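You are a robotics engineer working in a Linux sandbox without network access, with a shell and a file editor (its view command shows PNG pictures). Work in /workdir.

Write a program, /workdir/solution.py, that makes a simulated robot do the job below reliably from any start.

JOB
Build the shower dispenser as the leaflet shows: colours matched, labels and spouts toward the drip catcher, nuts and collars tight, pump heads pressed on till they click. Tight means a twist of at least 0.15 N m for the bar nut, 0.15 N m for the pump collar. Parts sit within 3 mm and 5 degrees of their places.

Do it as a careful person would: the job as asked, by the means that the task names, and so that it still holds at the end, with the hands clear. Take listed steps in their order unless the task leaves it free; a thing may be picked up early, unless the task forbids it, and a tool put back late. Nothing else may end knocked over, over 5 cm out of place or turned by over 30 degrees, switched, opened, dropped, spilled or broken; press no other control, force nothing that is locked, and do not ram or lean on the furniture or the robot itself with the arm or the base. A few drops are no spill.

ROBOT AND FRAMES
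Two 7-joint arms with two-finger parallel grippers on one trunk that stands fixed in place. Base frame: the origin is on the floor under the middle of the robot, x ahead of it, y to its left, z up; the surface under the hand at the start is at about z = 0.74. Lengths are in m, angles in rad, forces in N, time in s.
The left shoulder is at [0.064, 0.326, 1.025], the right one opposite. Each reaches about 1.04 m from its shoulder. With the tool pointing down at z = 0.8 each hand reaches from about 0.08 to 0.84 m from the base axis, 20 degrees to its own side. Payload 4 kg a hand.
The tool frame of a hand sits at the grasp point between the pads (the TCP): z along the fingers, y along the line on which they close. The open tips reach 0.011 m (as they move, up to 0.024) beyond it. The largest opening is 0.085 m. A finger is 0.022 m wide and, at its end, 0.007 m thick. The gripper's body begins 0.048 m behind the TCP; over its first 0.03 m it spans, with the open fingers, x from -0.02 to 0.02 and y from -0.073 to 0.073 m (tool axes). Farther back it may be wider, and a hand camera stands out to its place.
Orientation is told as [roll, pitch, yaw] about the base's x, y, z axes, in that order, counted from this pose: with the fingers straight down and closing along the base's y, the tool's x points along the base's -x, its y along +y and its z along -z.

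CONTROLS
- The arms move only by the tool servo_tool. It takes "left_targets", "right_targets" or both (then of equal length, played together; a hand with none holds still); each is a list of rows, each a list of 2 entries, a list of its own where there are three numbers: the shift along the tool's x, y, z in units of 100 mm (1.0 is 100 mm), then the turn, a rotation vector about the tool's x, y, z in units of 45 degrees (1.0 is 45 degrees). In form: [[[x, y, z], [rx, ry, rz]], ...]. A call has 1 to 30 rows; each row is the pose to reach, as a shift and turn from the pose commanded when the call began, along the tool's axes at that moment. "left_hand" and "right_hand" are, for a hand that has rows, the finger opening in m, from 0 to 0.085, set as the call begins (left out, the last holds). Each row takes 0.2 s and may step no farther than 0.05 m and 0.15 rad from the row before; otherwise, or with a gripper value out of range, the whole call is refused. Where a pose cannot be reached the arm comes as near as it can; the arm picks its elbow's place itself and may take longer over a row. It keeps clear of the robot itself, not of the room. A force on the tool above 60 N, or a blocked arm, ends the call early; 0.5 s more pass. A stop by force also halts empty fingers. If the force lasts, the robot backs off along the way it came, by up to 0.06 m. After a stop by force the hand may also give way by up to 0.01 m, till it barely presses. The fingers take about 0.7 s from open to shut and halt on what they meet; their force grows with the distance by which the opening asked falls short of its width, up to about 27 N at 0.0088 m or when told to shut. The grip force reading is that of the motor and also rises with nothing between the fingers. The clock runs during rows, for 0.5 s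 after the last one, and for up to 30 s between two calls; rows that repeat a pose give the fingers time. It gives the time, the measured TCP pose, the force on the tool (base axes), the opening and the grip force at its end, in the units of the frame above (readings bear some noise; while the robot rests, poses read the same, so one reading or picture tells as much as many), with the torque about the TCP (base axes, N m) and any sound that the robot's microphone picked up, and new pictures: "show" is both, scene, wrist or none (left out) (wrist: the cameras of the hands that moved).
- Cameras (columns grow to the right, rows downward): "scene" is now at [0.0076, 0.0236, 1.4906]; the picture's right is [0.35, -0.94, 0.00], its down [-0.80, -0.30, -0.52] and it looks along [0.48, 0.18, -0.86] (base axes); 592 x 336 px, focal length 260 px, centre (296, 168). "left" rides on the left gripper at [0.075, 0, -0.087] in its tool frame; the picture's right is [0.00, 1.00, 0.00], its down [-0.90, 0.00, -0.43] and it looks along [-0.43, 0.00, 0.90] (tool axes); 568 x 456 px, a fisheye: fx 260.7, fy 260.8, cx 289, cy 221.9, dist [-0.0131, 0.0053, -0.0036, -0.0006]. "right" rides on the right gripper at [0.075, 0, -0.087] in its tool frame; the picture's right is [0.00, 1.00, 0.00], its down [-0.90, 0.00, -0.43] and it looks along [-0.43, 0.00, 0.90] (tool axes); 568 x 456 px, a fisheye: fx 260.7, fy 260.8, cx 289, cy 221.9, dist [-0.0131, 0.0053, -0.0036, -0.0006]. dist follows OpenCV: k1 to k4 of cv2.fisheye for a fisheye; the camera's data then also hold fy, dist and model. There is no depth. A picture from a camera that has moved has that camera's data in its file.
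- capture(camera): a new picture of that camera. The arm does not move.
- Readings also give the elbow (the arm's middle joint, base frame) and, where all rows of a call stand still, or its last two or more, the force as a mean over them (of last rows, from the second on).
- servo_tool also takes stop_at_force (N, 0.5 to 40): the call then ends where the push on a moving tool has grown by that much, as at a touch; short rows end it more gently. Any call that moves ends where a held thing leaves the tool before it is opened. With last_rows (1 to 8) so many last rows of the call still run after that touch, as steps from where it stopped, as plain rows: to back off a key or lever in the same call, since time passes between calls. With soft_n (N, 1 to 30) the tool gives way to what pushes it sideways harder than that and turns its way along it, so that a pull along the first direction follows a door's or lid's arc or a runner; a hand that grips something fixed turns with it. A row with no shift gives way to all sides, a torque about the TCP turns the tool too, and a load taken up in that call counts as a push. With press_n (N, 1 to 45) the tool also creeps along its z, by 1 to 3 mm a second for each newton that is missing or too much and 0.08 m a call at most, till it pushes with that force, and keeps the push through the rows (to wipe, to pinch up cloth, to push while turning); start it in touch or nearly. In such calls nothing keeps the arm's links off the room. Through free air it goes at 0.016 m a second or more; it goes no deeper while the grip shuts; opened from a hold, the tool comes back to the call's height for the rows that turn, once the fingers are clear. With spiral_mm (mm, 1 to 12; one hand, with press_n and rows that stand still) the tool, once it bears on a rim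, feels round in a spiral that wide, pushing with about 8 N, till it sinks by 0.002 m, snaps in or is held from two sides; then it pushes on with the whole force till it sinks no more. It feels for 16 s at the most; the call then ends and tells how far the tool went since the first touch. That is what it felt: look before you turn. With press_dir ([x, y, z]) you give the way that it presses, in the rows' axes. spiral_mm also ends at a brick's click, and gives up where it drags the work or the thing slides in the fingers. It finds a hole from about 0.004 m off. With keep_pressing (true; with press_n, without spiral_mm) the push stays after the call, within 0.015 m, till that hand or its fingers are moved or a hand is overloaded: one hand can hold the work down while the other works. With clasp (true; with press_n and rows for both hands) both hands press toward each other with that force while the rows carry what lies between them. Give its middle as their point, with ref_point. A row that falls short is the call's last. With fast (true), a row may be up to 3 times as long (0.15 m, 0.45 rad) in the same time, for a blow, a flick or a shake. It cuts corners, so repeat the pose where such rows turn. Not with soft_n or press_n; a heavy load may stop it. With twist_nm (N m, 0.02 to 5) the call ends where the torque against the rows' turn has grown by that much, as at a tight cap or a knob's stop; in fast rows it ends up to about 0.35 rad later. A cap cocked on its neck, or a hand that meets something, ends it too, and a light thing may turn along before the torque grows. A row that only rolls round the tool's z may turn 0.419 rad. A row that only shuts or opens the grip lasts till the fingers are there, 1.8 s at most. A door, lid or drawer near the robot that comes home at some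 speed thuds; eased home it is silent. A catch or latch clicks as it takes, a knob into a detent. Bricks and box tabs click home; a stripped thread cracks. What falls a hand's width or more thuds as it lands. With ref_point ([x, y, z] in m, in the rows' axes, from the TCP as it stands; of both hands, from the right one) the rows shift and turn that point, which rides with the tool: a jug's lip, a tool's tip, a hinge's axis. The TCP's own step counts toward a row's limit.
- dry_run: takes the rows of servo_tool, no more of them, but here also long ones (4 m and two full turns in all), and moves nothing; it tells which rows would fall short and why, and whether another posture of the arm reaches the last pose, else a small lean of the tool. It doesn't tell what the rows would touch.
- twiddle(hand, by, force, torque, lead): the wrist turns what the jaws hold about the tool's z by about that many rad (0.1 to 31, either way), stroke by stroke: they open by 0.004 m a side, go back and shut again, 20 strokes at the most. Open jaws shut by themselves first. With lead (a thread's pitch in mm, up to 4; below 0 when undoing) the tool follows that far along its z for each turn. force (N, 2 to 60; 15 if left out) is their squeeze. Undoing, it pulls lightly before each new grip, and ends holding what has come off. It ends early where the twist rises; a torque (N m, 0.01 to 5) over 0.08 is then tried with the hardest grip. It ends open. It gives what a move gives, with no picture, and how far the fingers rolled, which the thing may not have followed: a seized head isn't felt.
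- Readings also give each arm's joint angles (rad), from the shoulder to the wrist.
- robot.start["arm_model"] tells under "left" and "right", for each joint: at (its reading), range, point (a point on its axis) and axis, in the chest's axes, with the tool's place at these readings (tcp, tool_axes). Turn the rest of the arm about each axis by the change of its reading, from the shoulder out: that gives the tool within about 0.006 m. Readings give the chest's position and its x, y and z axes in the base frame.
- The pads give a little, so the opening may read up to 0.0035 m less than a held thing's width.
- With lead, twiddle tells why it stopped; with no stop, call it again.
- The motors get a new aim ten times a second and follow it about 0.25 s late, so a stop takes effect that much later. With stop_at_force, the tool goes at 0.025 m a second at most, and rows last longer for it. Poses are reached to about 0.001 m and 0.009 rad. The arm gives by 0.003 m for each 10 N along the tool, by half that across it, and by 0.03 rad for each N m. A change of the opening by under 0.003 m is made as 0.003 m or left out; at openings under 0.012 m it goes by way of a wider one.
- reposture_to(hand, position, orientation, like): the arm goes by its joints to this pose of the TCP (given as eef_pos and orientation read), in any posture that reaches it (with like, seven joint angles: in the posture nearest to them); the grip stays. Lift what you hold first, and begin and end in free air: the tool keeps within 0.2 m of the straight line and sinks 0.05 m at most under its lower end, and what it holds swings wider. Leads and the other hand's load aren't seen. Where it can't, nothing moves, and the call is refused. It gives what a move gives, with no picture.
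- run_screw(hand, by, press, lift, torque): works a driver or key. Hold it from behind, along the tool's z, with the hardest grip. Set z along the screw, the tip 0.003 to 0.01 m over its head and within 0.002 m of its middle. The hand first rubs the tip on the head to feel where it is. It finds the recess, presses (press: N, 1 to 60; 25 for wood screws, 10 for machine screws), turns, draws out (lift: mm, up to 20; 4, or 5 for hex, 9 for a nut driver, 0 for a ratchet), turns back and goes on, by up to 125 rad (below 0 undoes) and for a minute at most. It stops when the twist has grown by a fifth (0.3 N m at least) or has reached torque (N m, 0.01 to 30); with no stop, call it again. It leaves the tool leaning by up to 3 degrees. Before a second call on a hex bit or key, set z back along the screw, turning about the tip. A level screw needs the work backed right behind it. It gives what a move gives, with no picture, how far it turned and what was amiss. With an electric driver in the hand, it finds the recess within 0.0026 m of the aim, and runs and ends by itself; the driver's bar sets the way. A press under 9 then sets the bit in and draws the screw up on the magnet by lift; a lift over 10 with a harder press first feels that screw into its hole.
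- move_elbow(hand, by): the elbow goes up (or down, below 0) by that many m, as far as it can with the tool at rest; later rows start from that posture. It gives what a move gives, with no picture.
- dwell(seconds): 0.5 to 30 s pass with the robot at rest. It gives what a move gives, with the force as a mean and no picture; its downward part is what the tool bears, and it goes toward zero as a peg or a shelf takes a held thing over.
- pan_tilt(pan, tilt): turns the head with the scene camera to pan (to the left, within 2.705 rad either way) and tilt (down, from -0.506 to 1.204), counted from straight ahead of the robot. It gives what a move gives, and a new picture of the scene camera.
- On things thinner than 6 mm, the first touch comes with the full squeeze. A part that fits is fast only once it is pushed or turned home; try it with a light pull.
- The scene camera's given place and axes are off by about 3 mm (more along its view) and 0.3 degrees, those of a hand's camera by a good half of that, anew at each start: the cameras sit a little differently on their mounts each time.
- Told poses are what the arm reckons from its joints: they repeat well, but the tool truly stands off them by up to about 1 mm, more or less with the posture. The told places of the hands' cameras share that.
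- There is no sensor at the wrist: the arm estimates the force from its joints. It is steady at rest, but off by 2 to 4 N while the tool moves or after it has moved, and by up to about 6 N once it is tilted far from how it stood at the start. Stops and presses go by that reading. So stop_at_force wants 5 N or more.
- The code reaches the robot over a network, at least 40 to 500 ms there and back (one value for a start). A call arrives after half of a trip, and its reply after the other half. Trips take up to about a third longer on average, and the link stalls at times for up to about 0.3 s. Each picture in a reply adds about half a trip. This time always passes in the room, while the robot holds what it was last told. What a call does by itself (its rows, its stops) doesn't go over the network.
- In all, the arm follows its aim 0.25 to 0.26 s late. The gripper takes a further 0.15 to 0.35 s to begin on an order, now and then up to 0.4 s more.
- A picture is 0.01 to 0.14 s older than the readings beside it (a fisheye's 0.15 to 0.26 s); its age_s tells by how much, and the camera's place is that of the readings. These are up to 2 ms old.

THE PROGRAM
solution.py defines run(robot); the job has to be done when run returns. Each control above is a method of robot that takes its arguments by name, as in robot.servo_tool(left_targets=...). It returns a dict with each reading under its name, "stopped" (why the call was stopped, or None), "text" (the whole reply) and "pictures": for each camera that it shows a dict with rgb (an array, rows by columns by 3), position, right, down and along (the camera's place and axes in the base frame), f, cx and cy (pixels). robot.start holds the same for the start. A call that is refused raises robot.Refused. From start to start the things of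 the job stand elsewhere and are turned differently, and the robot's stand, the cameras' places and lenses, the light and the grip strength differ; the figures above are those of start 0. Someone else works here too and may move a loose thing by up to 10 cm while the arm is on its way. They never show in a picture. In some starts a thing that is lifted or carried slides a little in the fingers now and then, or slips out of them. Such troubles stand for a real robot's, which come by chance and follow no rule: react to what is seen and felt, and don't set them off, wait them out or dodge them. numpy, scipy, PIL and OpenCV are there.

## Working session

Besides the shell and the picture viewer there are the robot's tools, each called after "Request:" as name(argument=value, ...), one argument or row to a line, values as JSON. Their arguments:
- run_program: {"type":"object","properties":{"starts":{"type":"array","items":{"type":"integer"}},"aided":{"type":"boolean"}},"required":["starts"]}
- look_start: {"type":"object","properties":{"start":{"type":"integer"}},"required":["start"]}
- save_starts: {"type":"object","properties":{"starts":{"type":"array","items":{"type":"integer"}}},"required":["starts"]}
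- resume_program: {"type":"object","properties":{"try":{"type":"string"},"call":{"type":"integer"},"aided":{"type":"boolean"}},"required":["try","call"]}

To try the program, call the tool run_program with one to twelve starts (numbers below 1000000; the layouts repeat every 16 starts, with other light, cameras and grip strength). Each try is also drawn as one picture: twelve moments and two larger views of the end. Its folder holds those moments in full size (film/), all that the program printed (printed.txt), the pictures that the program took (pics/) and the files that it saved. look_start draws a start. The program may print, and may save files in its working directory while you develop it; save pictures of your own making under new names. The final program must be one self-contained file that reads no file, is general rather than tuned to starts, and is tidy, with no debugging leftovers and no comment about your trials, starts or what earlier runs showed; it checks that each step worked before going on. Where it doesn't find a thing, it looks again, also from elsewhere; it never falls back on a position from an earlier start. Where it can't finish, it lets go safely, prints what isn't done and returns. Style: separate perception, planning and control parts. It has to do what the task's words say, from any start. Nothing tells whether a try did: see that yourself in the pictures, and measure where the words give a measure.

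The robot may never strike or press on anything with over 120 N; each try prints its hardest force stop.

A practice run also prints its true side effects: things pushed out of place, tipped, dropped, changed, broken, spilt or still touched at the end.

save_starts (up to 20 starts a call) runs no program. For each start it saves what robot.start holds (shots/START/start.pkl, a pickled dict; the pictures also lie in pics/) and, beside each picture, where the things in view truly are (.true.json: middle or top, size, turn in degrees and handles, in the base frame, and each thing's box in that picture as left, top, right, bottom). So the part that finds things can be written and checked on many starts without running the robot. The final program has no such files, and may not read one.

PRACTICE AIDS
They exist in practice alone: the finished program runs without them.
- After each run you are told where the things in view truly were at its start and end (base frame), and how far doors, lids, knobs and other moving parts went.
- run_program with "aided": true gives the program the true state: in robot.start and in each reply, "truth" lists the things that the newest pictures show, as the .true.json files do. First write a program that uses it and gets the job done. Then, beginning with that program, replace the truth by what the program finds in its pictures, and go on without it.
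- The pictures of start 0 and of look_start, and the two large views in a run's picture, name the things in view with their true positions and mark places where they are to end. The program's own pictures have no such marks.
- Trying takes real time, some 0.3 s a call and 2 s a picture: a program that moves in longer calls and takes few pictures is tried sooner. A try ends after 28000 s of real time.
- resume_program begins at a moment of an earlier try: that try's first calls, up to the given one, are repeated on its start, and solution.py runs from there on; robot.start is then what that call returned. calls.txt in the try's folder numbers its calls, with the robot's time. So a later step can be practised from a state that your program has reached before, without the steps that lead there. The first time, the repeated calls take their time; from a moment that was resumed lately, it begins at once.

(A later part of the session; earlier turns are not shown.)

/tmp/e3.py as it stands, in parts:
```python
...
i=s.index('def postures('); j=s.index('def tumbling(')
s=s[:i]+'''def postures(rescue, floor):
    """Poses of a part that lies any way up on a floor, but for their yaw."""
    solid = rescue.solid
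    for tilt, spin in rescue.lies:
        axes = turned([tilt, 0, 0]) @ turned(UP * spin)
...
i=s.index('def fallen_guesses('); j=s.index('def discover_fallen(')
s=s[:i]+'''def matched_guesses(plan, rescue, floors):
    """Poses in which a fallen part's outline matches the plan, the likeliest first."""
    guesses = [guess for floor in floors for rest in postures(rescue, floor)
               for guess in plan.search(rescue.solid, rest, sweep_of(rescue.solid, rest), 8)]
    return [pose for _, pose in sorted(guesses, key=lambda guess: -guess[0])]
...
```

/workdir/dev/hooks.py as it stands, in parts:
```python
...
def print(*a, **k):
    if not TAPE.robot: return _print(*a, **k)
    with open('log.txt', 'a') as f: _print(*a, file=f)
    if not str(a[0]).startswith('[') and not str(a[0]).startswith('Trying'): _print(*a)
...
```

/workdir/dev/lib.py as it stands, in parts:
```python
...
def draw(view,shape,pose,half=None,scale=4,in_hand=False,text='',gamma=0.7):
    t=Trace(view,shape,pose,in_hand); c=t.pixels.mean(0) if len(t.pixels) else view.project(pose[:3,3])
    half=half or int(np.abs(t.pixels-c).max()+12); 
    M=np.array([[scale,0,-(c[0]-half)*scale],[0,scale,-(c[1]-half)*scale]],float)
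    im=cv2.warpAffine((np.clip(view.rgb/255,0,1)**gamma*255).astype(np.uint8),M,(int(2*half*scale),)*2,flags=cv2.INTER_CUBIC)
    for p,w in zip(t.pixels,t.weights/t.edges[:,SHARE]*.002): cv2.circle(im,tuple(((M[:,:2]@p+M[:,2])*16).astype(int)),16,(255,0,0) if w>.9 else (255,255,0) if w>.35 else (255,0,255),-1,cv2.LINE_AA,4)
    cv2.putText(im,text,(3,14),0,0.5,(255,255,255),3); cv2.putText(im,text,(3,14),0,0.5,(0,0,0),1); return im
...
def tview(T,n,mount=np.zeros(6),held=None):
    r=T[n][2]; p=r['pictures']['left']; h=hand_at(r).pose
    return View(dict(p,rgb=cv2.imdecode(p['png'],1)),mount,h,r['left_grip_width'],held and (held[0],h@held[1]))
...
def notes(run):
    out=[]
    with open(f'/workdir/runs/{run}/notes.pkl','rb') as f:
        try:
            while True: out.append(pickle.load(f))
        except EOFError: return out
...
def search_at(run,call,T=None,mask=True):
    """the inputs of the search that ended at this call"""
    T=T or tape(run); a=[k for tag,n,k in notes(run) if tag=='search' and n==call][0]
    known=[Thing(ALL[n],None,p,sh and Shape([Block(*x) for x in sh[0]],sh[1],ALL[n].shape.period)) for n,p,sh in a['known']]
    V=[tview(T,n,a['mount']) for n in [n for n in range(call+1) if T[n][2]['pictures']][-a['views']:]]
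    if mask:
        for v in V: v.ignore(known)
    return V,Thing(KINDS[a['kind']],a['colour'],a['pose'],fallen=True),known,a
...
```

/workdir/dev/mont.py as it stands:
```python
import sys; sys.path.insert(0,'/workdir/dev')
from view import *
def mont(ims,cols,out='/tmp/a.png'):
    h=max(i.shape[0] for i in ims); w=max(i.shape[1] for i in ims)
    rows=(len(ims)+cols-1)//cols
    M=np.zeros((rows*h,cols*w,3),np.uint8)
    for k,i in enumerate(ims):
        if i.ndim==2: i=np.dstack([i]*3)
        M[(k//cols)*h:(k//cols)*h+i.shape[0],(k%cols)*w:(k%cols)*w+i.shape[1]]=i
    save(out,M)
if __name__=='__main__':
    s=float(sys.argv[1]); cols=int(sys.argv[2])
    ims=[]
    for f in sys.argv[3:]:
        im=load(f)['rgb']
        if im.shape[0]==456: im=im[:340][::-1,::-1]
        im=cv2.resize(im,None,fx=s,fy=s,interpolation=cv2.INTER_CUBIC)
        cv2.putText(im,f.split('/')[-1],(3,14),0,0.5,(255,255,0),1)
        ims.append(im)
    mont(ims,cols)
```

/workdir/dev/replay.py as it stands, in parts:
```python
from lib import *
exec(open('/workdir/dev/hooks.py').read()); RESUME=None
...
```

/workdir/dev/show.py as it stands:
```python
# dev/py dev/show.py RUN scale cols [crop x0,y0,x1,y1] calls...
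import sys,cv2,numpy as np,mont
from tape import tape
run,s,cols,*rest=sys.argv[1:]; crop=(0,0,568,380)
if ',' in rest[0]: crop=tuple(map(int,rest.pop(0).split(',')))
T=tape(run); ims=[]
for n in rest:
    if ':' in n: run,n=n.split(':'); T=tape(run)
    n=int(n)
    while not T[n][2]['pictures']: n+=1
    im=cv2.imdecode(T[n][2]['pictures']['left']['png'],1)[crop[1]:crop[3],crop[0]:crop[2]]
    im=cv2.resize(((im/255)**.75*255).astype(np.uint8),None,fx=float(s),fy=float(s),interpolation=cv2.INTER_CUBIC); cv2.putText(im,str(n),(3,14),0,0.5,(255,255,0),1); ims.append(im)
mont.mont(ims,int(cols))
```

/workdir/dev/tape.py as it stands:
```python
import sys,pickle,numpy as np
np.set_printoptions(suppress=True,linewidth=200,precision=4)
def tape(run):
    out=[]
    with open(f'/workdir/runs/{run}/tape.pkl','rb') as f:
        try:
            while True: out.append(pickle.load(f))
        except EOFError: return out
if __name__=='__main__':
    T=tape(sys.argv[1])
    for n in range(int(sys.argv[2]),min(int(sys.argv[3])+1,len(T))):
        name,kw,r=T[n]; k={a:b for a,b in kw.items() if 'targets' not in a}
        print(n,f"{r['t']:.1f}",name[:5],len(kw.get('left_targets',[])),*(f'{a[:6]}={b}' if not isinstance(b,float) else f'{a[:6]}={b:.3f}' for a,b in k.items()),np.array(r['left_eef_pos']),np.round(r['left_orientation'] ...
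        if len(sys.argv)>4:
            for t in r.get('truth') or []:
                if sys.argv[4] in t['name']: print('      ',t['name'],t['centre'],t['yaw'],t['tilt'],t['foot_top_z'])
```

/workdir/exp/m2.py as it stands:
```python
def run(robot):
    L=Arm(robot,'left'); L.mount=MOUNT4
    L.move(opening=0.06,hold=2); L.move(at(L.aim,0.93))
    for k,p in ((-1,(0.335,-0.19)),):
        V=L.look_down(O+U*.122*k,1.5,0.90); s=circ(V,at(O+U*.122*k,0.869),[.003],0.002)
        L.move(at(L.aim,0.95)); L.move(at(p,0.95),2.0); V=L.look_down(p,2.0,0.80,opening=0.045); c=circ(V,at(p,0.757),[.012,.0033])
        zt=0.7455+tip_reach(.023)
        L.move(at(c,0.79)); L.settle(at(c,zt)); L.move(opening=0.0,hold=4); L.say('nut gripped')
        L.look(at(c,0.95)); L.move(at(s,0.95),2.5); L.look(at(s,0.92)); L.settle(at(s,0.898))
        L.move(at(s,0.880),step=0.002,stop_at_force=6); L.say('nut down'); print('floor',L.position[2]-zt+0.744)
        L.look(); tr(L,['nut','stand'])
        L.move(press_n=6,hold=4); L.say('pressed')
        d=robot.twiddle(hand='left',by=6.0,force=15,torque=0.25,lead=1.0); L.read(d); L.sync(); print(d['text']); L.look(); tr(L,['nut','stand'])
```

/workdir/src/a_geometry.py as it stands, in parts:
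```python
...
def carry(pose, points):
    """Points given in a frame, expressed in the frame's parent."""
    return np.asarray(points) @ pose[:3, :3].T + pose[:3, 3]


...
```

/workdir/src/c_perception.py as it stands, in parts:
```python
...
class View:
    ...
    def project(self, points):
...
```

```bash
cd /workdir; cat > /tmp/t60.py <<'E'
from lib import *
run='029_start105'; T=tape(run)
V,t,known,a=search_at(run,202,T,False)
p=[k for tag,n,k in notes(run) if tag=='searched' and n==202][0]['pose']
print(p[:3,3])
ims=[]
def crop(v,c,half=26,scale=7):
    c=v.project(c); M=np.array([[scale,0,-(c[0]-half)*scale],[0,scale,-(c[1]-half)*scale]],float)
    return cv2.warpAffine((np.clip(v.rgb/255,0,1)**.7*255).astype(np.uint8),M,(int(2*half*scale),)*2,flags=cv2.INTER_CUBIC)
for v in V: ims.append(crop(v,np.array([.46,.609,.75])))
for n in range(119,147):
    if T[n][2]['pictures']:
        v=tview(T,n,a['mount']); print(n,v.eye)
for n,c in ((120,(.3925,-.1462,.75)),(122,(.3925,-.1462,.75)),(143,(.3274,-.1461,.75)),(145,(.3274,-.1461,.75))):
    while not T[n][2]['pictures']: n+=1
    ims.append(crop(tview(T,n,a['mount']),np.array(c)))
_m.mont([i[...,::-1] for i in ims] if 0 else ims,4)
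E
sed -i 's/^from lib import \*/from lib import *\nimport mont as _m/' /tmp/t60.py; dev/py /tmp/t60.py
```

```text
[0.4602 0.6088 0.74  ]
119 [ 0.3952 -0.1467  1.002 ]
122 [ 0.4328 -0.2113  0.882 ]
127 [0.5456 0.35   1.0063]
128 [0.6048 0.395  1.0084]
132 [0.6046 0.394  1.0127]
133 [0.5456 0.3502 1.0046]
139 [0.4919 0.2868 1.0117]
140 [0.5439 0.3451 1.0011]
141 [ 0.3306 -0.1475  1.001 ]
145 [ 0.3285 -0.2219  0.882 ]
```

View /tmp/a.png

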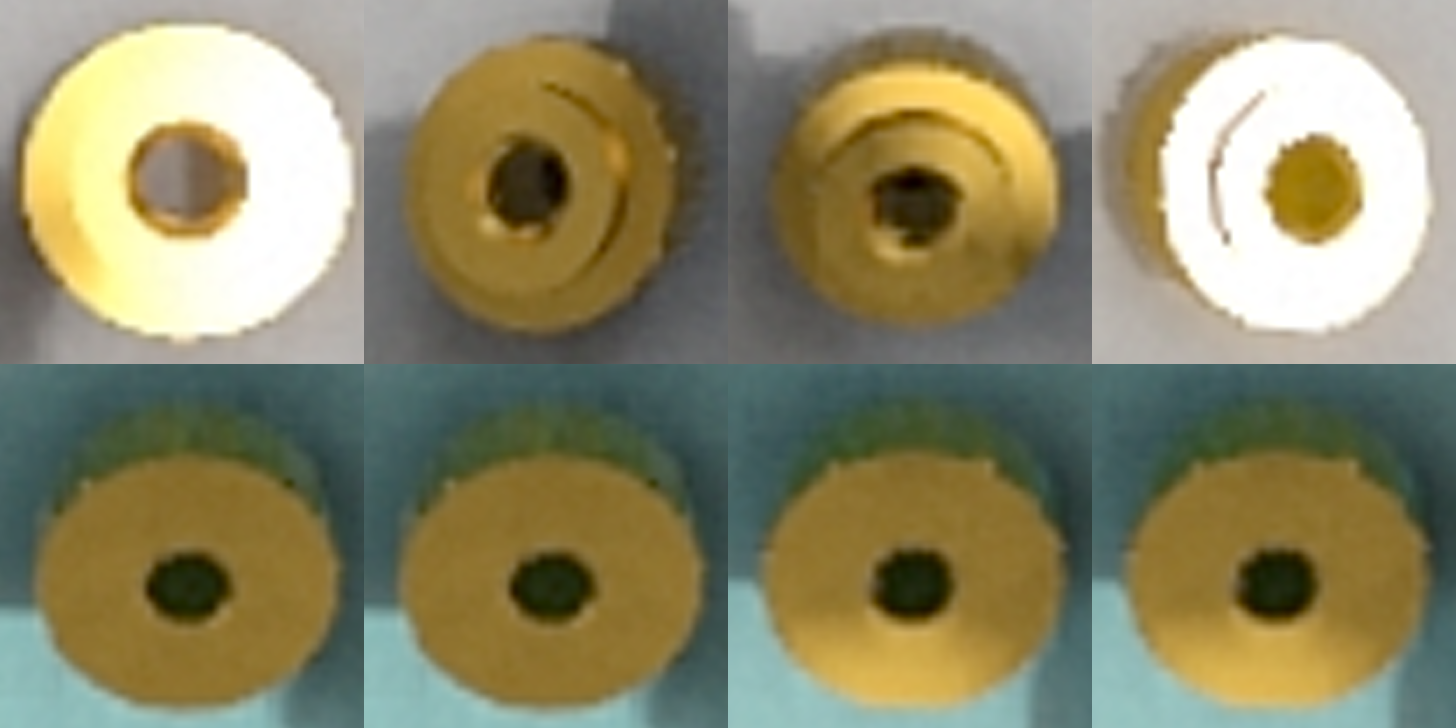

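```bash
cd /workdir; awk '/STEP pump head/{f=1} f' runs/029_start102/log.txt | cut -c1-240 | head -70; grep -n "found pump head" runs/029_start102/log.txt | head
```

```text
[349 1647s] STEP pump head -0.072 cpu 108
[356 1670s]    at [ 0.5359 -0.1591  0.744 ] yaw -86 tilt 3 free z 0.7433 score 0.52
[359 1676s]    picked w 0.0248 yaw-mid 0.88 pitch 0.05 roll 0.00 dev [-0.2 -0.5 -0.1]
[363 1686s]    in hand 0.77 seen 0.61 foot [0.9 0.5 0.2] [-0.3 -0.5  1.7]
[363 1686s]    seat [0.4096 0.239  0.903 ] guide [-0.  -0.3] score 0.54 stand yaw 10.1
[366 1692s]    inserted dev [-0.4 -0.2  0.2] F [-1.7  1.5  6.6] pitch 0.01
[371 1702s]    measured [-0.3  0.9  0.2] [ 0.   0.  -0.1] score 0.78 seen 0.67
[371 1702s]    sits True [-0.1  0.6  6.2] [ 0.   0.  -0.1]
[376 1715s]    ~ servo_tool snap None
[376 1715s]    pressed [ 0.6 -0.2  0.9] F [-0.6  0.3 11.8]
[380 1724s]    measured [ 0.6 -0.5  0.6] [ 0.  0. -0.] score 0.71 seen 0.60
[380 1724s] STEP pump head 0.0 cpu 114
[387 1746s]    at [ 0.5277 -0.0291  0.744 ] yaw -86 tilt 3 free z 0.7462 score 0.59
[390 1753s]    picked w 0.0248 yaw-mid 0.73 pitch 0.05 roll 0.00 dev [-0.  -0.4  0.1]
[394 1763s]    in hand 0.74 seen 0.61 foot [ 0.4  1.1 -0.5] [-0.8  0.7  6.7]
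[394 1763s]    seat [0.4805 0.2517 0.903 ] guide [ 0.  -0.2] score 0.59 stand yaw 10.1
[396 1768s]    inserted dev [0.2 0.2 0. ] F [-0.5 -0.2  6.6] pitch -0.01
[401 1777s]    measured [0.4 1.3 0.1] [ 0.   0.  -0.5] score 0.74 seen 0.69
[401 1777s]    sits True [0.5 0.8 6.1] [ 0.   0.  -0.5]
[406 1791s]    ~ servo_tool snap None
[406 1791s]    pressed [1.1 0.  0.9] F [-2.6  0.1 11.6]
[408 1795s]    measured [ 0.4 -0.8  0.2] [0.  0.  0.1] score 0.70 seen 0.60
[408 1795s] STEP pump head 0.072 cpu 119
[411 1803s]    not sighted pump head 0.30 0.68
[414 1811s]    not sighted pump head 0.34 0.62
[414 1811s]    found pump head  [ 0.516  -0.0848  0.7375] 104 1 0.62
[418 1829s]    not sighted pump head 0.42 0.67
Trying again: the pump head isn't where it was.
[418 1829s] STEP pump head 0.072 cpu 122
[423 1852s]    not sighted pump head 0.43 0.68
Trying again: the pump head isn't where it was.
[423 1852s] STEP pump head 0.072 cpu 123
[428 1873s]    at [ 0.5157 -0.0861  0.74  ] yaw 107 tilt 3 free z 0.7382 score 0.40
Trying again: the fingers missed the pump head.
[433 1883s] STEP pump head 0.072 cpu 124
[435 1890s]    not sighted pump head 0.33 0.60
[438 1898s]    not sighted pump head 0.28 0.65
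[438 1898s]    found pump head  None
[447 1923s]    fallen? 9 pump head ['[ 0.529 -0.073  0.753] tilt 89 score 0.64 seen 2.06', '[ 0.617 -0.137  0.779] tilt 87 score 0.70 seen 0.62'] [([0.484, 0.232, 0.909], 0)]
[462 1988s]    fallen? 4 pump head ['[ 0.529 -0.074  0.753] tilt 87 score 0.65 seen 1.81'] []
[462 1988s]    searched True fallen True tilt 87 cpu 165
Trying again: there was no room to grasp the pump head.
[462 1988s] STEP pump head 0.072 cpu 166
[478 2042s]    fallen? 4 pump head ['[ 0.53  -0.074  0.753] tilt 86 score 0.66 seen 1.81'] []
[478 2042s]    searched True fallen True tilt 86 cpu 179
Trying again: there was no room to grasp the pump head.
[478 2042s] STEP pump head 0.072 cpu 179
[494 2096s]    fallen? 4 pump head ['[ 0.53  -0.074  0.753] tilt 86 score 0.66 seen 1.83'] []
[494 2096s]    searched True fallen True tilt 86 cpu 190
Trying again: there was no room to grasp the pump head.
[494 2096s] STEP pump head 0.072 cpu 191
[510 2149s]    fallen? 4 pump head ['[ 0.53  -0.074  0.753] tilt 87 score 0.65 seen 1.81'] []
[510 2149s]    searched True fallen True tilt 87 cpu 203
Trying again: there was no room to grasp the pump head.
[510 2149s] STEP pump head 0.072 cpu 203
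[526 2202s]    fallen? 4 pump head ['[ 0.53  -0.074  0.753] tilt 86 score 0.65 seen 1.81'] []
[526 2202s]    searched True fallen True tilt 86 cpu 215
Trying again: there was no room to grasp the pump head.
[526 2202s] STEP pump head 0.072 cpu 216
[542 2256s]    fallen? 4 pump head ['[ 0.53  -0.074  0.753] tilt 86 score 0.65 seen 1.80'] []
[542 2256s]    searched True fallen True tilt 86 cpu 226
Trying again: there was no room to grasp the pump head.
[542 2256s] STEP pump head 0.072 cpu 226
[558 2307s]    fallen? 4 pump head ['[ 0.529 -0.074  0.753] tilt 87 score 0.66 seen 1.81'] []
[558 2307s]    searched True fallen True tilt 87 cpu 234
Trying again: there was no room to grasp the pump head.
[558 2307s] STEP pump head 0.072 cpu 234
[574 2357s]    fallen? 4 pump head ['[ 0.529 -0.074  0.753] tilt 86 score 0.65 seen 1.80'] []
[574 2357s]    searched True fallen True tilt 86 cpu 247
Trying again: there was no room to grasp the pump head.
169:[414 1811s]    found pump head  [ 0.516  -0.0848  0.7375] 104 1 0.62
181:[438 1898s]    found pump head  None
```

```bash
cd /workdir; awk '/STEP pump head/{f=1} f' runs/029_start108/log.txt | cut -c1-260 | head -90
```

```text
[374 1653s] STEP pump head -0.072 cpu 107
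[381 1678s]    at [ 0.4842 -0.1579  0.744 ] yaw -92 tilt 3 free z 0.7433 score 0.57
[384 1684s]    picked w 0.0249 yaw-mid -2.33 pitch -0.05 roll -0.00 dev [-0.2 -0.2  0.3]
[390 1698s]    in hand 0.75 seen 0.54 foot [ 1.  -0.2  0.2] [ 0.8  0.2 -0.5]
[390 1698s]    seat [0.4653 0.1501 0.903 ] guide [-0. -0.] score 0.40 stand yaw 82.9
[393 1704s]    inserted dev [ 0.2 -0.4  0.5] F [-1.3  0.5  3.3] pitch -0.00
[398 1715s]    measured [0.1 0.5 1.8] [0. 0. 0.] score 0.73 seen 0.61
[398 1715s]    sits True [0.3 0.5 7.8] [0. 0. 0.]
[403 1725s]    ~ servo_tool snap None
[403 1725s]    pressed [ 0.4 -0.4  1. ] F [-2.9  0.1  9.3]
[407 1733s]    measured [-0.4 -0.7  1.4] [0. 0. 0.] score 0.73 seen 0.48
[407 1733s] STEP pump head 0.0 cpu 112
[414 1754s]    at [ 0.4868 -0.0925  0.744 ] yaw -92 tilt 3 free z 0.7435 score 0.65
[417 1761s]    picked w 0.0249 yaw-mid -2.40 pitch -0.05 roll -0.00 dev [-0.8 -0.4 -0. ]
[423 1776s]    in hand 0.70 seen 0.54 foot [1.2 0.2 0.3] [-0.4  0.2 -1.8]
[423 1776s]    seat [0.4743 0.2211 0.903 ] guide [-0.  0.] score 0.39 stand yaw 83.0
[426 1782s]    inserted dev [ 0.6  0.4 -0.1] F [-1.1 -0.9  3.4] pitch -0.01
[431 1793s]    measured [0.9 1.3 1.6] [ 0.   0.  -0.2] score 0.67 seen 0.61
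[431 1793s]    sits True [0.9 1.4 7.6] [ 0.   0.  -0.2]
[436 1803s]    ~ servo_tool snap None
[436 1803s]    pressed [ 0.8 -0.3  0.9] F [ 0.1 -0.7  9.4]
[440 1811s]    measured [ 0.  -0.4  1.4] [0.  0.  0.1] score 0.69 seen 0.50
[440 1811s] STEP pump head 0.072 cpu 117
[447 1834s]    at [ 0.4895 -0.0274  0.744 ] yaw -92 tilt 3 free z 0.7432 score 0.63
[450 1840s]    picked w 0.0249 yaw-mid -2.49 pitch -0.05 roll -0.00 dev [-0.2  0.3 -0.3]
[456 1856s]    in hand 0.69 seen 0.55 foot [ 1.7 -0.2  0.5] [0.3 1.7 0.4]
[456 1856s]    seat [0.483  0.2939 0.903 ] guide [1.1 0.5] score 0.53 stand yaw 83.0
[458 1861s]    inserted dev [ 0.4 -0.1  1. ] F [-0.9  0.5  4.9] pitch -0.02
[459 1863s]    ~ servo_tool thud None
[463 1872s]    measured None
[465 1877s]    measured None
[469 1890s]    measured None
Trying again: the pump head doesn't sit right.
[469 1890s] STEP pump head 0.072 cpu 122
[476 1908s]    fallen? 6 pump head ['[0.615 0.22  0.753] tilt 172 score 0.52 seen 1.94', '[0.609 0.258 0.753] tilt 172 score 0.44 seen 1.93'] [([0.622, 0.222, 0.752], 180)]
[488 1953s]    fallen? 4 pump head ['[0.622 0.222 0.753] tilt 175 score 0.61 seen 2.00', '[0.612 0.259 0.756] tilt 175 score 0.46 seen 1.98'] [([0.622, 0.222, 0.752], 180)]
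[488 1953s]    searched True fallen True tilt 175 cpu 156
[491 1979s]    grasp cost 31.1 blind False span 0.024 slack 0.020 tcp in thing [-0.2 -0.7 -3.7]
[494 1985s]    picked w 0.0252 yaw-mid -1.00 pitch -0.00 roll -0.08 dev [ 0.   0.2 -0.2]
[501 2007s]    put down at [0.4921 0.5761 0.768 ] tilt 180 pitch -0.03 F [-0.7 -0.2  0.1] cpu 160
Trying again: the pump head was set down for a better grip.
[501 2007s] STEP pump head 0.072 cpu 160
[517 2049s]    fallen? 4 pump head ['[0.511 0.585 0.757] tilt 174 score 0.59 seen 2.00', '[0.489 0.557 0.757] tilt 177 score 0.39 seen 2.00'] [([0.509, 0.586, 0.756], 180)]
[517 2049s]    searched True fallen True tilt 174 cpu 172
[521 2080s]    grasp cost 25.4 blind False span 0.064 slack 0.020 tcp in thing [ -7.  -19.4   3.2]
[524 2086s]    picked w 0.0644 yaw-mid -1.54 pitch 1.00 roll 0.10 dev [-0.2  0.3  0.1]
[531 2110s]    put down at [0.5295 0.5746 0.7586] tilt 90 pitch -0.48 F [-0.1 -1.1 -1.6] cpu 177
Trying again: the pump head was set down for a better grip.
[531 2110s] STEP pump head 0.072 cpu 177
[547 2150s]    fallen? 4 pump head ['[0.51  0.59  0.758] tilt 90 score 0.43 seen 2.03'] [([0.509, 0.59, 0.753], 90)]
[547 2150s]    searched True fallen True tilt 90 cpu 190
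[550 2175s]    grasp cost 13.7 blind False span 0.064 slack 0.020 tcp in thing [ -9.8 -20.6  22.3]
[553 2181s]    picked w 0.0635 yaw-mid -0.16 pitch 0.87 roll -0.14 dev [ 0.3 -0.3 -0.6]
[555 2184s]    ~ servo_tool thud stopped in row 2 (left hand): the held thing left the tool; the commanded pose is now the measured one
Trying again: the pump head slipped out of the fingers.
[555 2184s] STEP pump head 0.072 cpu 193
[556 2188s]    ~ servo_tool thud, thud None
[564 2207s]    fallen? 9 pump head ['[0.337 0.447 0.761] tilt 97 score 0.45 seen 1.51', '[0.539 0.422 0.75 ] tilt 60 score 0.40 seen 1.23'] [([0.362, 0.756, 0.012], 180)]
[579 2267s]    fallen? 4 pump head ['[0.337 0.448 0.758] tilt 95 score 0.38 seen 2.02'] [([0.362, 0.756, 0.012], 180)]
[579 2267s]    searched False fallen True tilt 97 cpu 226
[595 2311s]    fallen? 4 pump head [] [([0.362, 0.756, 0.012], 180)]
[595 2311s]    searched False fallen True tilt 60 cpu 237
[626 2399s]    fallen? 30 pump head ['[0.618 0.081 0.753] tilt 89 score 0.45 seen 2.05', '[0.53  0.221 0.757] tilt 30 score 0.40 seen 1.48'] [([0.362, 0.756, 0.012], 180)]
[641 2473s]    fallen? 4 pump head ['[0.619 0.081 0.751] tilt 90 score 0.37 seen 1.83'] [([0.362, 0.756, 0.012], 180)]
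[641 2473s]    searched False fallen True tilt 89 cpu 315
[651 2499s]    fallen? 4 pump head ['[0.554 0.239 0.76 ] tilt 93 score 0.48 seen 1.34', '[0.547 0.19  0.768] tilt 95 score 0.43 seen 1.43'] [([0.362, 0.756, 0.012], 180)]
[651 2499s]    searched True fallen True tilt 81 cpu 325
Trying again: there was no room to grasp the pump head.
[651 2499s] STEP pump head 0.072 cpu 326
[659 2524s]    fallen? 4 pump head [] [([0.362, 0.756, 0.012], 180)]
[659 2524s]    searched False fallen True tilt 81 cpu 334
[666 2546s]    fallen? 6 pump head ['[0.621 0.091 0.754] tilt 82 score 0.46 seen 2.05', '[0.528 0.153 0.761] tilt 58 score 0.43 seen 1.56'] [([0.362, 0.756, 0.012], 180)]
[681 2606s]    fallen? 4 pump head ['[0.62  0.089 0.751] tilt 92 score 0.38 seen 1.84'] [([0.362, 0.756, 0.012], 180)]
[681 2606s]    searched False fallen True tilt 82 cpu 361
[689 2629s]    fallen? 4 pump head ['[0.512 0.182 0.762] tilt 88 score 0.45 seen 1.15', '[0.523 0.152 0.753] tilt 48 score 0.41 seen 1.55'] [([0.362, 0.756, 0.012], 180)]
[689 2629s]    searched False fallen True tilt 58 cpu 370
[697 2651s]    fallen? 4 pump head ['[0.53  0.154 0.767] tilt 28 score 0.47 seen 1.56', '[0.549 0.202 0.762] tilt 88 score 0.43 seen 1.46'] [([0.362, 0.756, 0.012], 180)]
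[697 2651s]    searched False fallen True tilt 82 cpu 381
[728 2740s]    fallen? 30 pump head ['[0.621 0.091 0.752] tilt 82 score 0.48 seen 1.77', '[0.531 0.223 0.755] tilt 26 score 0.39 seen 1.52'] [([0.362, 0.756, 0.012], 180)]
[743 2813s]    fallen? 4 pump head ['[0.622 0.096 0.752] tilt 90 score 0.37 seen 1.83'] [([0.362, 0.756, 0.012], 180)]
[743 2813s]    searched False fallen True tilt 82 cpu 448
[753 2837s]    fallen? 4 pump head ['[0.564 0.253 0.764] tilt 42 score 0.39 seen 1.23'] [([0.362, 0.756, 0.012], 180)]
[753 2837s]    searched False fallen True tilt 26 cpu 458
[768 2882s]    fallen? 4 pump head ['[0.338 0.448 0.753] tilt 81 score 0.36 seen 1.81'] [([0.362, 0.756, 0.012], 180)]
[768 2882s]    searched False fallen True tilt 84 cpu 467
[779 2922s]    found pump head  None
[788 2955s]    found pump head  [ 0.5599 -0.2154  0.7464] -84 18 0.60
[791 2972s]    not sighted pump head 0.22 0.68
[794 2979s]    not sighted pump head 0.26 0.67
[794 2979s]    found pump head  None
```

```bash
cd /workdir; cat > /tmp/t61.py <<'E'
from lib import *
import mont as _m
run=sys.argv[1]; T=tape(run); c=np.array(eval(sys.argv[2])); half=float(sys.argv[3]); mount=[k for tag,n,k in notes(run) if 'mount' in k][0]['mount']
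ims=[]
for n in sys.argv[4:]:
    n=int(n)
    while not T[n][2]['pictures']: n+=1
    v=tview(T,n,mount); p=v.project(c); h=half*260/np.linalg.norm(v.eye-c); s=180/h
    M=np.array([[s,0,-(p[0]-h)*s],[0,s,-(p[1]-h)*s]],float)
    im=cv2.warpAffine((np.clip(v.rgb/255,0,1)**.7*255).astype(np.uint8),M,(360,360),flags=cv2.INTER_CUBIC); cv2.putText(im,str(n),(3,14),0,0.5,(255,255,0),1); ims.append(im)
_m.mont(ims,4)
E
dev/py /tmp/t61.py 029_start102 "(.53,-.085,.755)" 0.075 7 12 353 384 411 412 414 418 428 435 450 455
```

```text
(no output)
```

View /tmp/a.png

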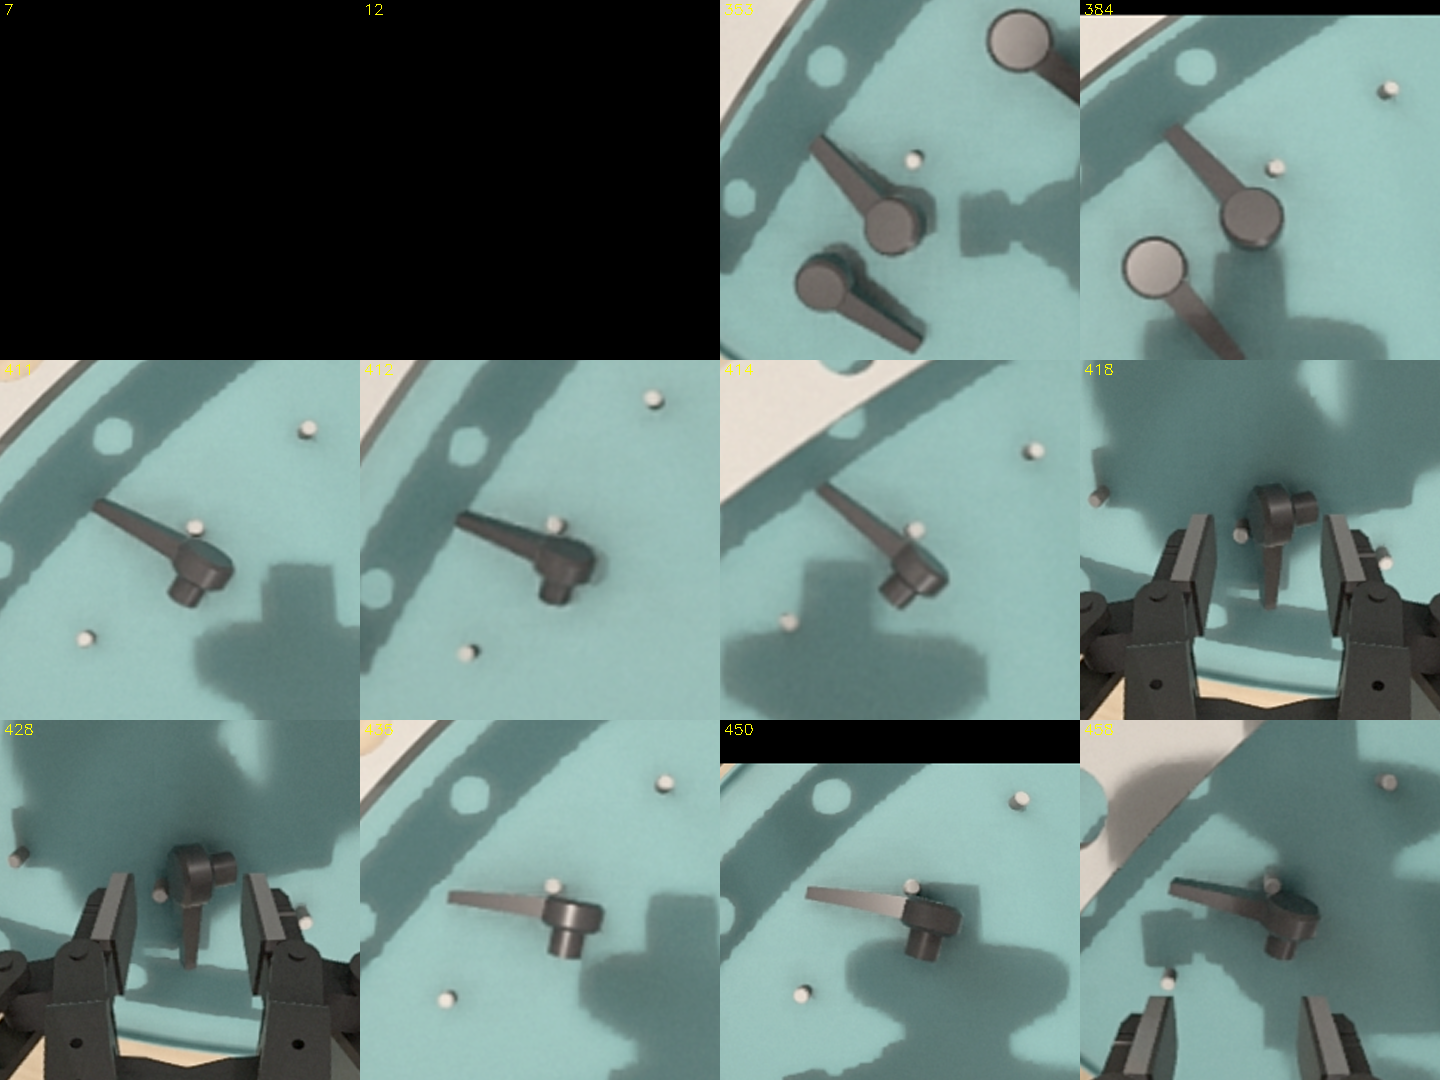

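```bash
cd /workdir; python3 dev/tape.py 029_start108 454 461 head | cut -c1-330; python3 dev/tape.py 029_start108 455 457 core | cut -c1-330; dev/py dev/show.py 029_start108 2.2 3 180,90,400,290 390 423 456 389 422 455; grep -l "press" exp/* | head
```

```text
454 1852.9 servo 3 show=wrist [0.4092 0.3018 0.924 ] [0.   3.02] w 0.0249 F [ 0.2 -0.3 -1.4]  
       pump head [0.43, 0.299, 0.903] 82.0 0 [0.89, 0.915]
455 1854.6 servo 1 [0.4093 0.3016 0.9558] [0.   3.02] w 0.0249 F [ 0.  -0.5  0.1]  
       pump head [0.43, 0.299, 0.934] 82.0 0 [0.922, 0.947]
456 1856.3 servo 4 show=wrist [0.483  0.2928 0.9673] [0.   3.02] w 0.0249 F [-1.1 -0.6 -0.9]  
       pump head [0.503, 0.29, 0.946] 82.0 0 [0.934, 0.958]
457 1858.5 servo 1 [0.4823 0.2944 0.9481] [-0.03  3.03] w 0.0249 F [-0.5 -0.2 -0.3]  
       pump head [0.502, 0.292, 0.926] 83.0 2 [0.913, 0.939]
458 1860.6 servo 6 stop_a=6.000 [0.4829 0.294  0.9387] [-0.02  3.03] w 0.0249 F [-0.9  0.5  4.9]  
       pump head [0.503, 0.291, 0.917] 83.0 1 [0.904, 0.93]
459 1863.1 servo 5 left_h=0.033 [0.4827 0.2941 0.939 ] [-0.03  3.03] w 0.0331 F [-0.1  0.5 -1.1] thud 
       pump head [0.622, 0.221, 0.752] -159.0 178 [0.738, 0.765]
460 1864.7 servo 3 show=wrist [0.4826 0.2941 0.9717] [-0.02  3.03] w 0.0331 F [-0.6 -0.8  0. ]  
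       pump head [0.622, 0.222, 0.752] -158.0 180 [0.74, 0.764]
461 1866.5 servo 2 [0.4084 0.3019 0.9617] [0.   3.03] w 0.0331 F [-0.8 -1.2 -1. ]  
       pump head [0.622, 0.222, 0.752] -158.0 180 [0.74, 0.764]
455 1854.6 servo 1 [0.4093 0.3016 0.9558] [0.   3.02] w 0.0249 F [ 0.  -0.5  0.1]  
       pump core [0.464, 0.15, 0.844] -83.0 0 [0.78, 0.909]
       pump core [0.472, 0.222, 0.844] -64.0 0 [0.78, 0.909]
       pump core [0.482, 0.294, 0.844] -50.0 0 [0.78, 0.909]
456 1856.3 servo 4 show=wrist [0.483  0.2928 0.9673] [0.   3.02] w 0.0249 F [-1.1 -0.6 -0.9]  
       pump core [0.464, 0.15, 0.844] -83.0 0 [0.78, 0.909]
       pump core [0.472, 0.222, 0.844] -64.0 0 [0.78, 0.909]
       pump core [0.482, 0.294, 0.844] -50.0 0 [0.78, 0.909]
457 1858.5 servo 1 [0.4823 0.2944 0.9481] [-0.03  3.03] w 0.0249 F [-0.5 -0.2 -0.3]  
       pump core [0.464, 0.15, 0.844] -83.0 0 [0.78, 0.909]
       pump core [0.472, 0.222, 0.844] -64.0 0 [0.78, 0.909]
       pump core [0.482, 0.294, 0.844] -50.0 0 [0.78, 0.909]
exp/core.py
exp/m2.py
```

View /tmp/a.png

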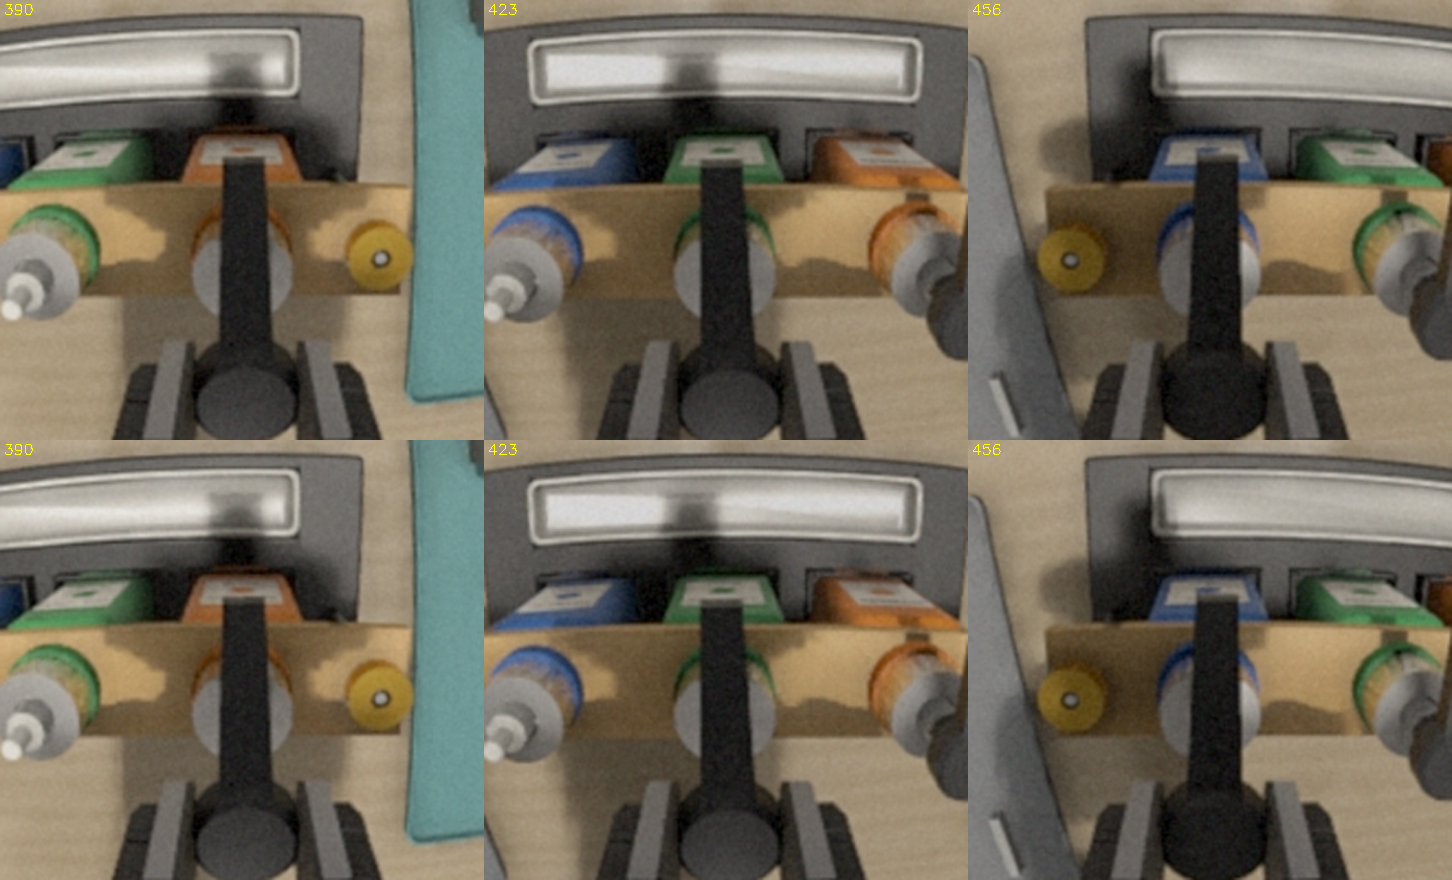

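```bash
cd /workdir; grep -n -i "press" exp/m2.py exp/core.py | head -20; for r in 00[4-9]* 01[0-5]*; do :; done; grep -l "snap" runs/*/printed.txt runs/*/log.txt 2>/dev/null | head -5; grep -h "pressed" runs/02[2-9]*/log.txt | sed 's/.*pressed//' | head -60; grep -h -B3 "servo_tool snap" runs/02[2-9]*/log.txt | grep -c inserted
```

```text
exp/m2.py:12:        L.move(press_n=6,hold=4); L.say('pressed')
exp/core.py:7:np.set_printoptions(suppress=True,linewidth=200)
exp/core.py:106:            if self.reply['stopped'] or np.linalg.norm(off)>0.003 or 'press_n' in kw:
runs/014_start4/printed.txt
runs/022_start33/log.txt
runs/022_start38/log.txt
runs/022_start39/log.txt
runs/023_start48/log.txt
 [ 0.7 -0.8  0.9] F [3.1 0.  9. ]
 [1.1 0.  0.7] F [ 2.6  2.6 10.3]
 [0.8 0.1 1. ] F [1.4 1.  8.8]
 [1.1 0.1 1. ] F [-0.7  0.1 13.3]
 [ 0.7 -0.6  0.9] F [-0.4  0.7  9.3]
 [ 0.8 -0.5  1.1] F [-1.1  0.3  8.9]
 [ 0.1 -0.3  0.9] F [ 0.8 -1.  12.8]
 [ 0.6 -0.2  0.9] F [ 0.5 -0.4 12.7]
 [ 0.9 -0.1  1. ] F [-0.4  0.  11.8]
 [ 0.9 -0.1  0.7] F [-2.1 -0.6  7.8]
 [ 0.8 -0.7  0.7] F [-0.7  2.1  8.9]
 [ 0.8 -0.5  0.6] F [-2.4  2.   8.7]
 [ 0.8 -0.5  0.9] F [-2.7  1.3 12.8]
 [0.6 0.  1. ] F [-0.2  1.1  9.4]
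 [ 0.4 -0.8  0.8] F [-0.9  0.9 11.3]
 [ 0.5 -0.4  1.1] F [-1.9  0.4 13.3]
 [0.7 0.1 0.9] F [-0.6 -0.4 11.4]
 [ 0.9 -0.6  0.7] F [ 0.3  0.9 10. ]
 [ 0.9 -0.8  0.6] F [ 0.2 -0.3  9.6]
 [ 0.2 -0.4  1.1] F [-0.7  1.2 12.4]
 [ 0.1 -0.2  1.2] F [ 0.  -0.1 13.3]
 [ 0.4 -0.   2.6] F [ 0.  -2.5  8.9]
 [ 0.2 -0.2  0.6] F [ 1.7  1.1 10. ]
 [ 0.6 -0.2  0.7] F [-0.4  0.9  9.2]
 [0.2 0.  0.8] F [ 0.3  1.7 10.1]
 [0.7 0.2 0.7] F [-1.8 -2.   9. ]
 [1.1 0.  0.6] F [-3.3 -0.9 13.3]
 [ 0.7 -0.2  0.4] F [-3.3 -2.1 10.7]
 [ 0.9 -0.5  1.1] F [ 0.6  0.3 11.7]
 [ 0.9 -0.8  1.1] F [ 1.4  2.2 13.7]
 [0.7 0.  1.2] F [0.1 0.4 9.8]
 [ 0.4 -0.4  0.8] F [-1.6  0.8 12.6]
 [0.9 0.2 0.9] F [-2.   1.9 12.7]
 [ 1.3 -0.6  1.1] F [-1.5  0.4 10.6]
 [ 0.8 -0.1  0.6] F [3.7 0.2 7.9]
 [ 0.5 -0.3  1. ] F [-0.1  1.5 13.1]
 [ 0.6 -0.1  1. ] F [-0.1  2.4 11.4]
 [ 0.8 -0.5  0.5] F [-1.4 -0.6 11.1]
 [ 0.7 -0.1  0.9] F [0.1 1.  8.7]
 [ 0.5 -0.2  0.8] F [0.4 0.2 9.1]
 [ 0.6 -0.2  0.6] F [-1.4 -0.2 13.3]
 [ 0.5 -0.4  1.1] F [ 1.1 -0.8 11. ]
 [ 0.6 -0.5  0.9] F [ 0.1 -0.4 10.9]
 [ 0.6 -0.2  0.9] F [-0.6  0.3 11.8]
 [1.1 0.  0.9] F [-2.6  0.1 11.6]
 [0.5 0.2 0.8] F [-4.1  1.9 10.7]
 [ 0.6 -0.1  0.9] F [-2.7  3.5 11.5]
 [ 0.8 -0.4  1.2] F [-2.2  3.1  8. ]
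 [ 0.8 -0.7  0.8] F [ 1.  -1.4 10.6]
 [ 0.4 -0.5  0.8] F [-0.3  0.5 11.5]
 [ 0.4 -0.7  0.7] F [-0.1 -0.7 11.3]
 [ 0.7 -0.3  0.4] F [-1.8 -1.  12.3]
 [ 0.7 -0.4  0.6] F [-3.3  0.1  9.3]
 [1.  0.3 0.3] F [-2.7  0.9 13.2]
 [0.6 0.1 0.5] F [ 0.5 -0.2  8.9]
 [ 0.3 -0.5  1.1] F [-1.   2.2  8.3]
 [ 0.8 -0.   0.5] F [-2.   0.5 10.6]
 [ 0.4 -0.4  1. ] F [-2.9  0.1  9.3]
 [ 0.8 -0.3  0.9] F [ 0.1 -0.7  9.4]
 [ 0.6 -0.5  0.9] F [ 0.2  0.5 11.1]
72
```

```bash
cd /workdir; cat > /tmp/t62.py <<'E'
from lib import *
import mont as _m
ims=[]
for run,call in [('029_start108',547),('029_start108',517),('029_start102',462)]:
    T=tape(run); V,t,known,a=search_at(run,call,T,False)
    p=[k for tag,n,k in notes(run) if tag=='searched' and n==call][0]['pose']
    print(run,call,carry(p,t.shape.middle),carry(p,t.shape.hull)[:,2].min(),[(x['centre'],x['yaw'],x.get('tilt'),x['foot_top_z']) for x in T[call][2]['truth'] if 'head' in x['name']])
    for v in V:
        im=draw(v,t.kind.rescue.solid,p,half=70,scale=2.6,gamma=.5); ims.append(im)
_m.mont(ims,4)
E
dev/py /tmp/t62.py
```

```text
029_start108 547 [0.5103 0.5904 0.7582] 0.7443712552570292 [([0.509, 0.59, 0.753], -63.0, 90, [0.736, 0.771])]
029_start108 517 [0.5109 0.5854 0.7568] 0.745350797148394 [([0.509, 0.586, 0.756], -63.0, 180, [0.744, 0.768])]
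029_start102 462 [ 0.5295 -0.074   0.7533] 0.7433964550966372 [([0.484, 0.232, 0.909], 10.0, 0, [0.897, 0.921])]
```

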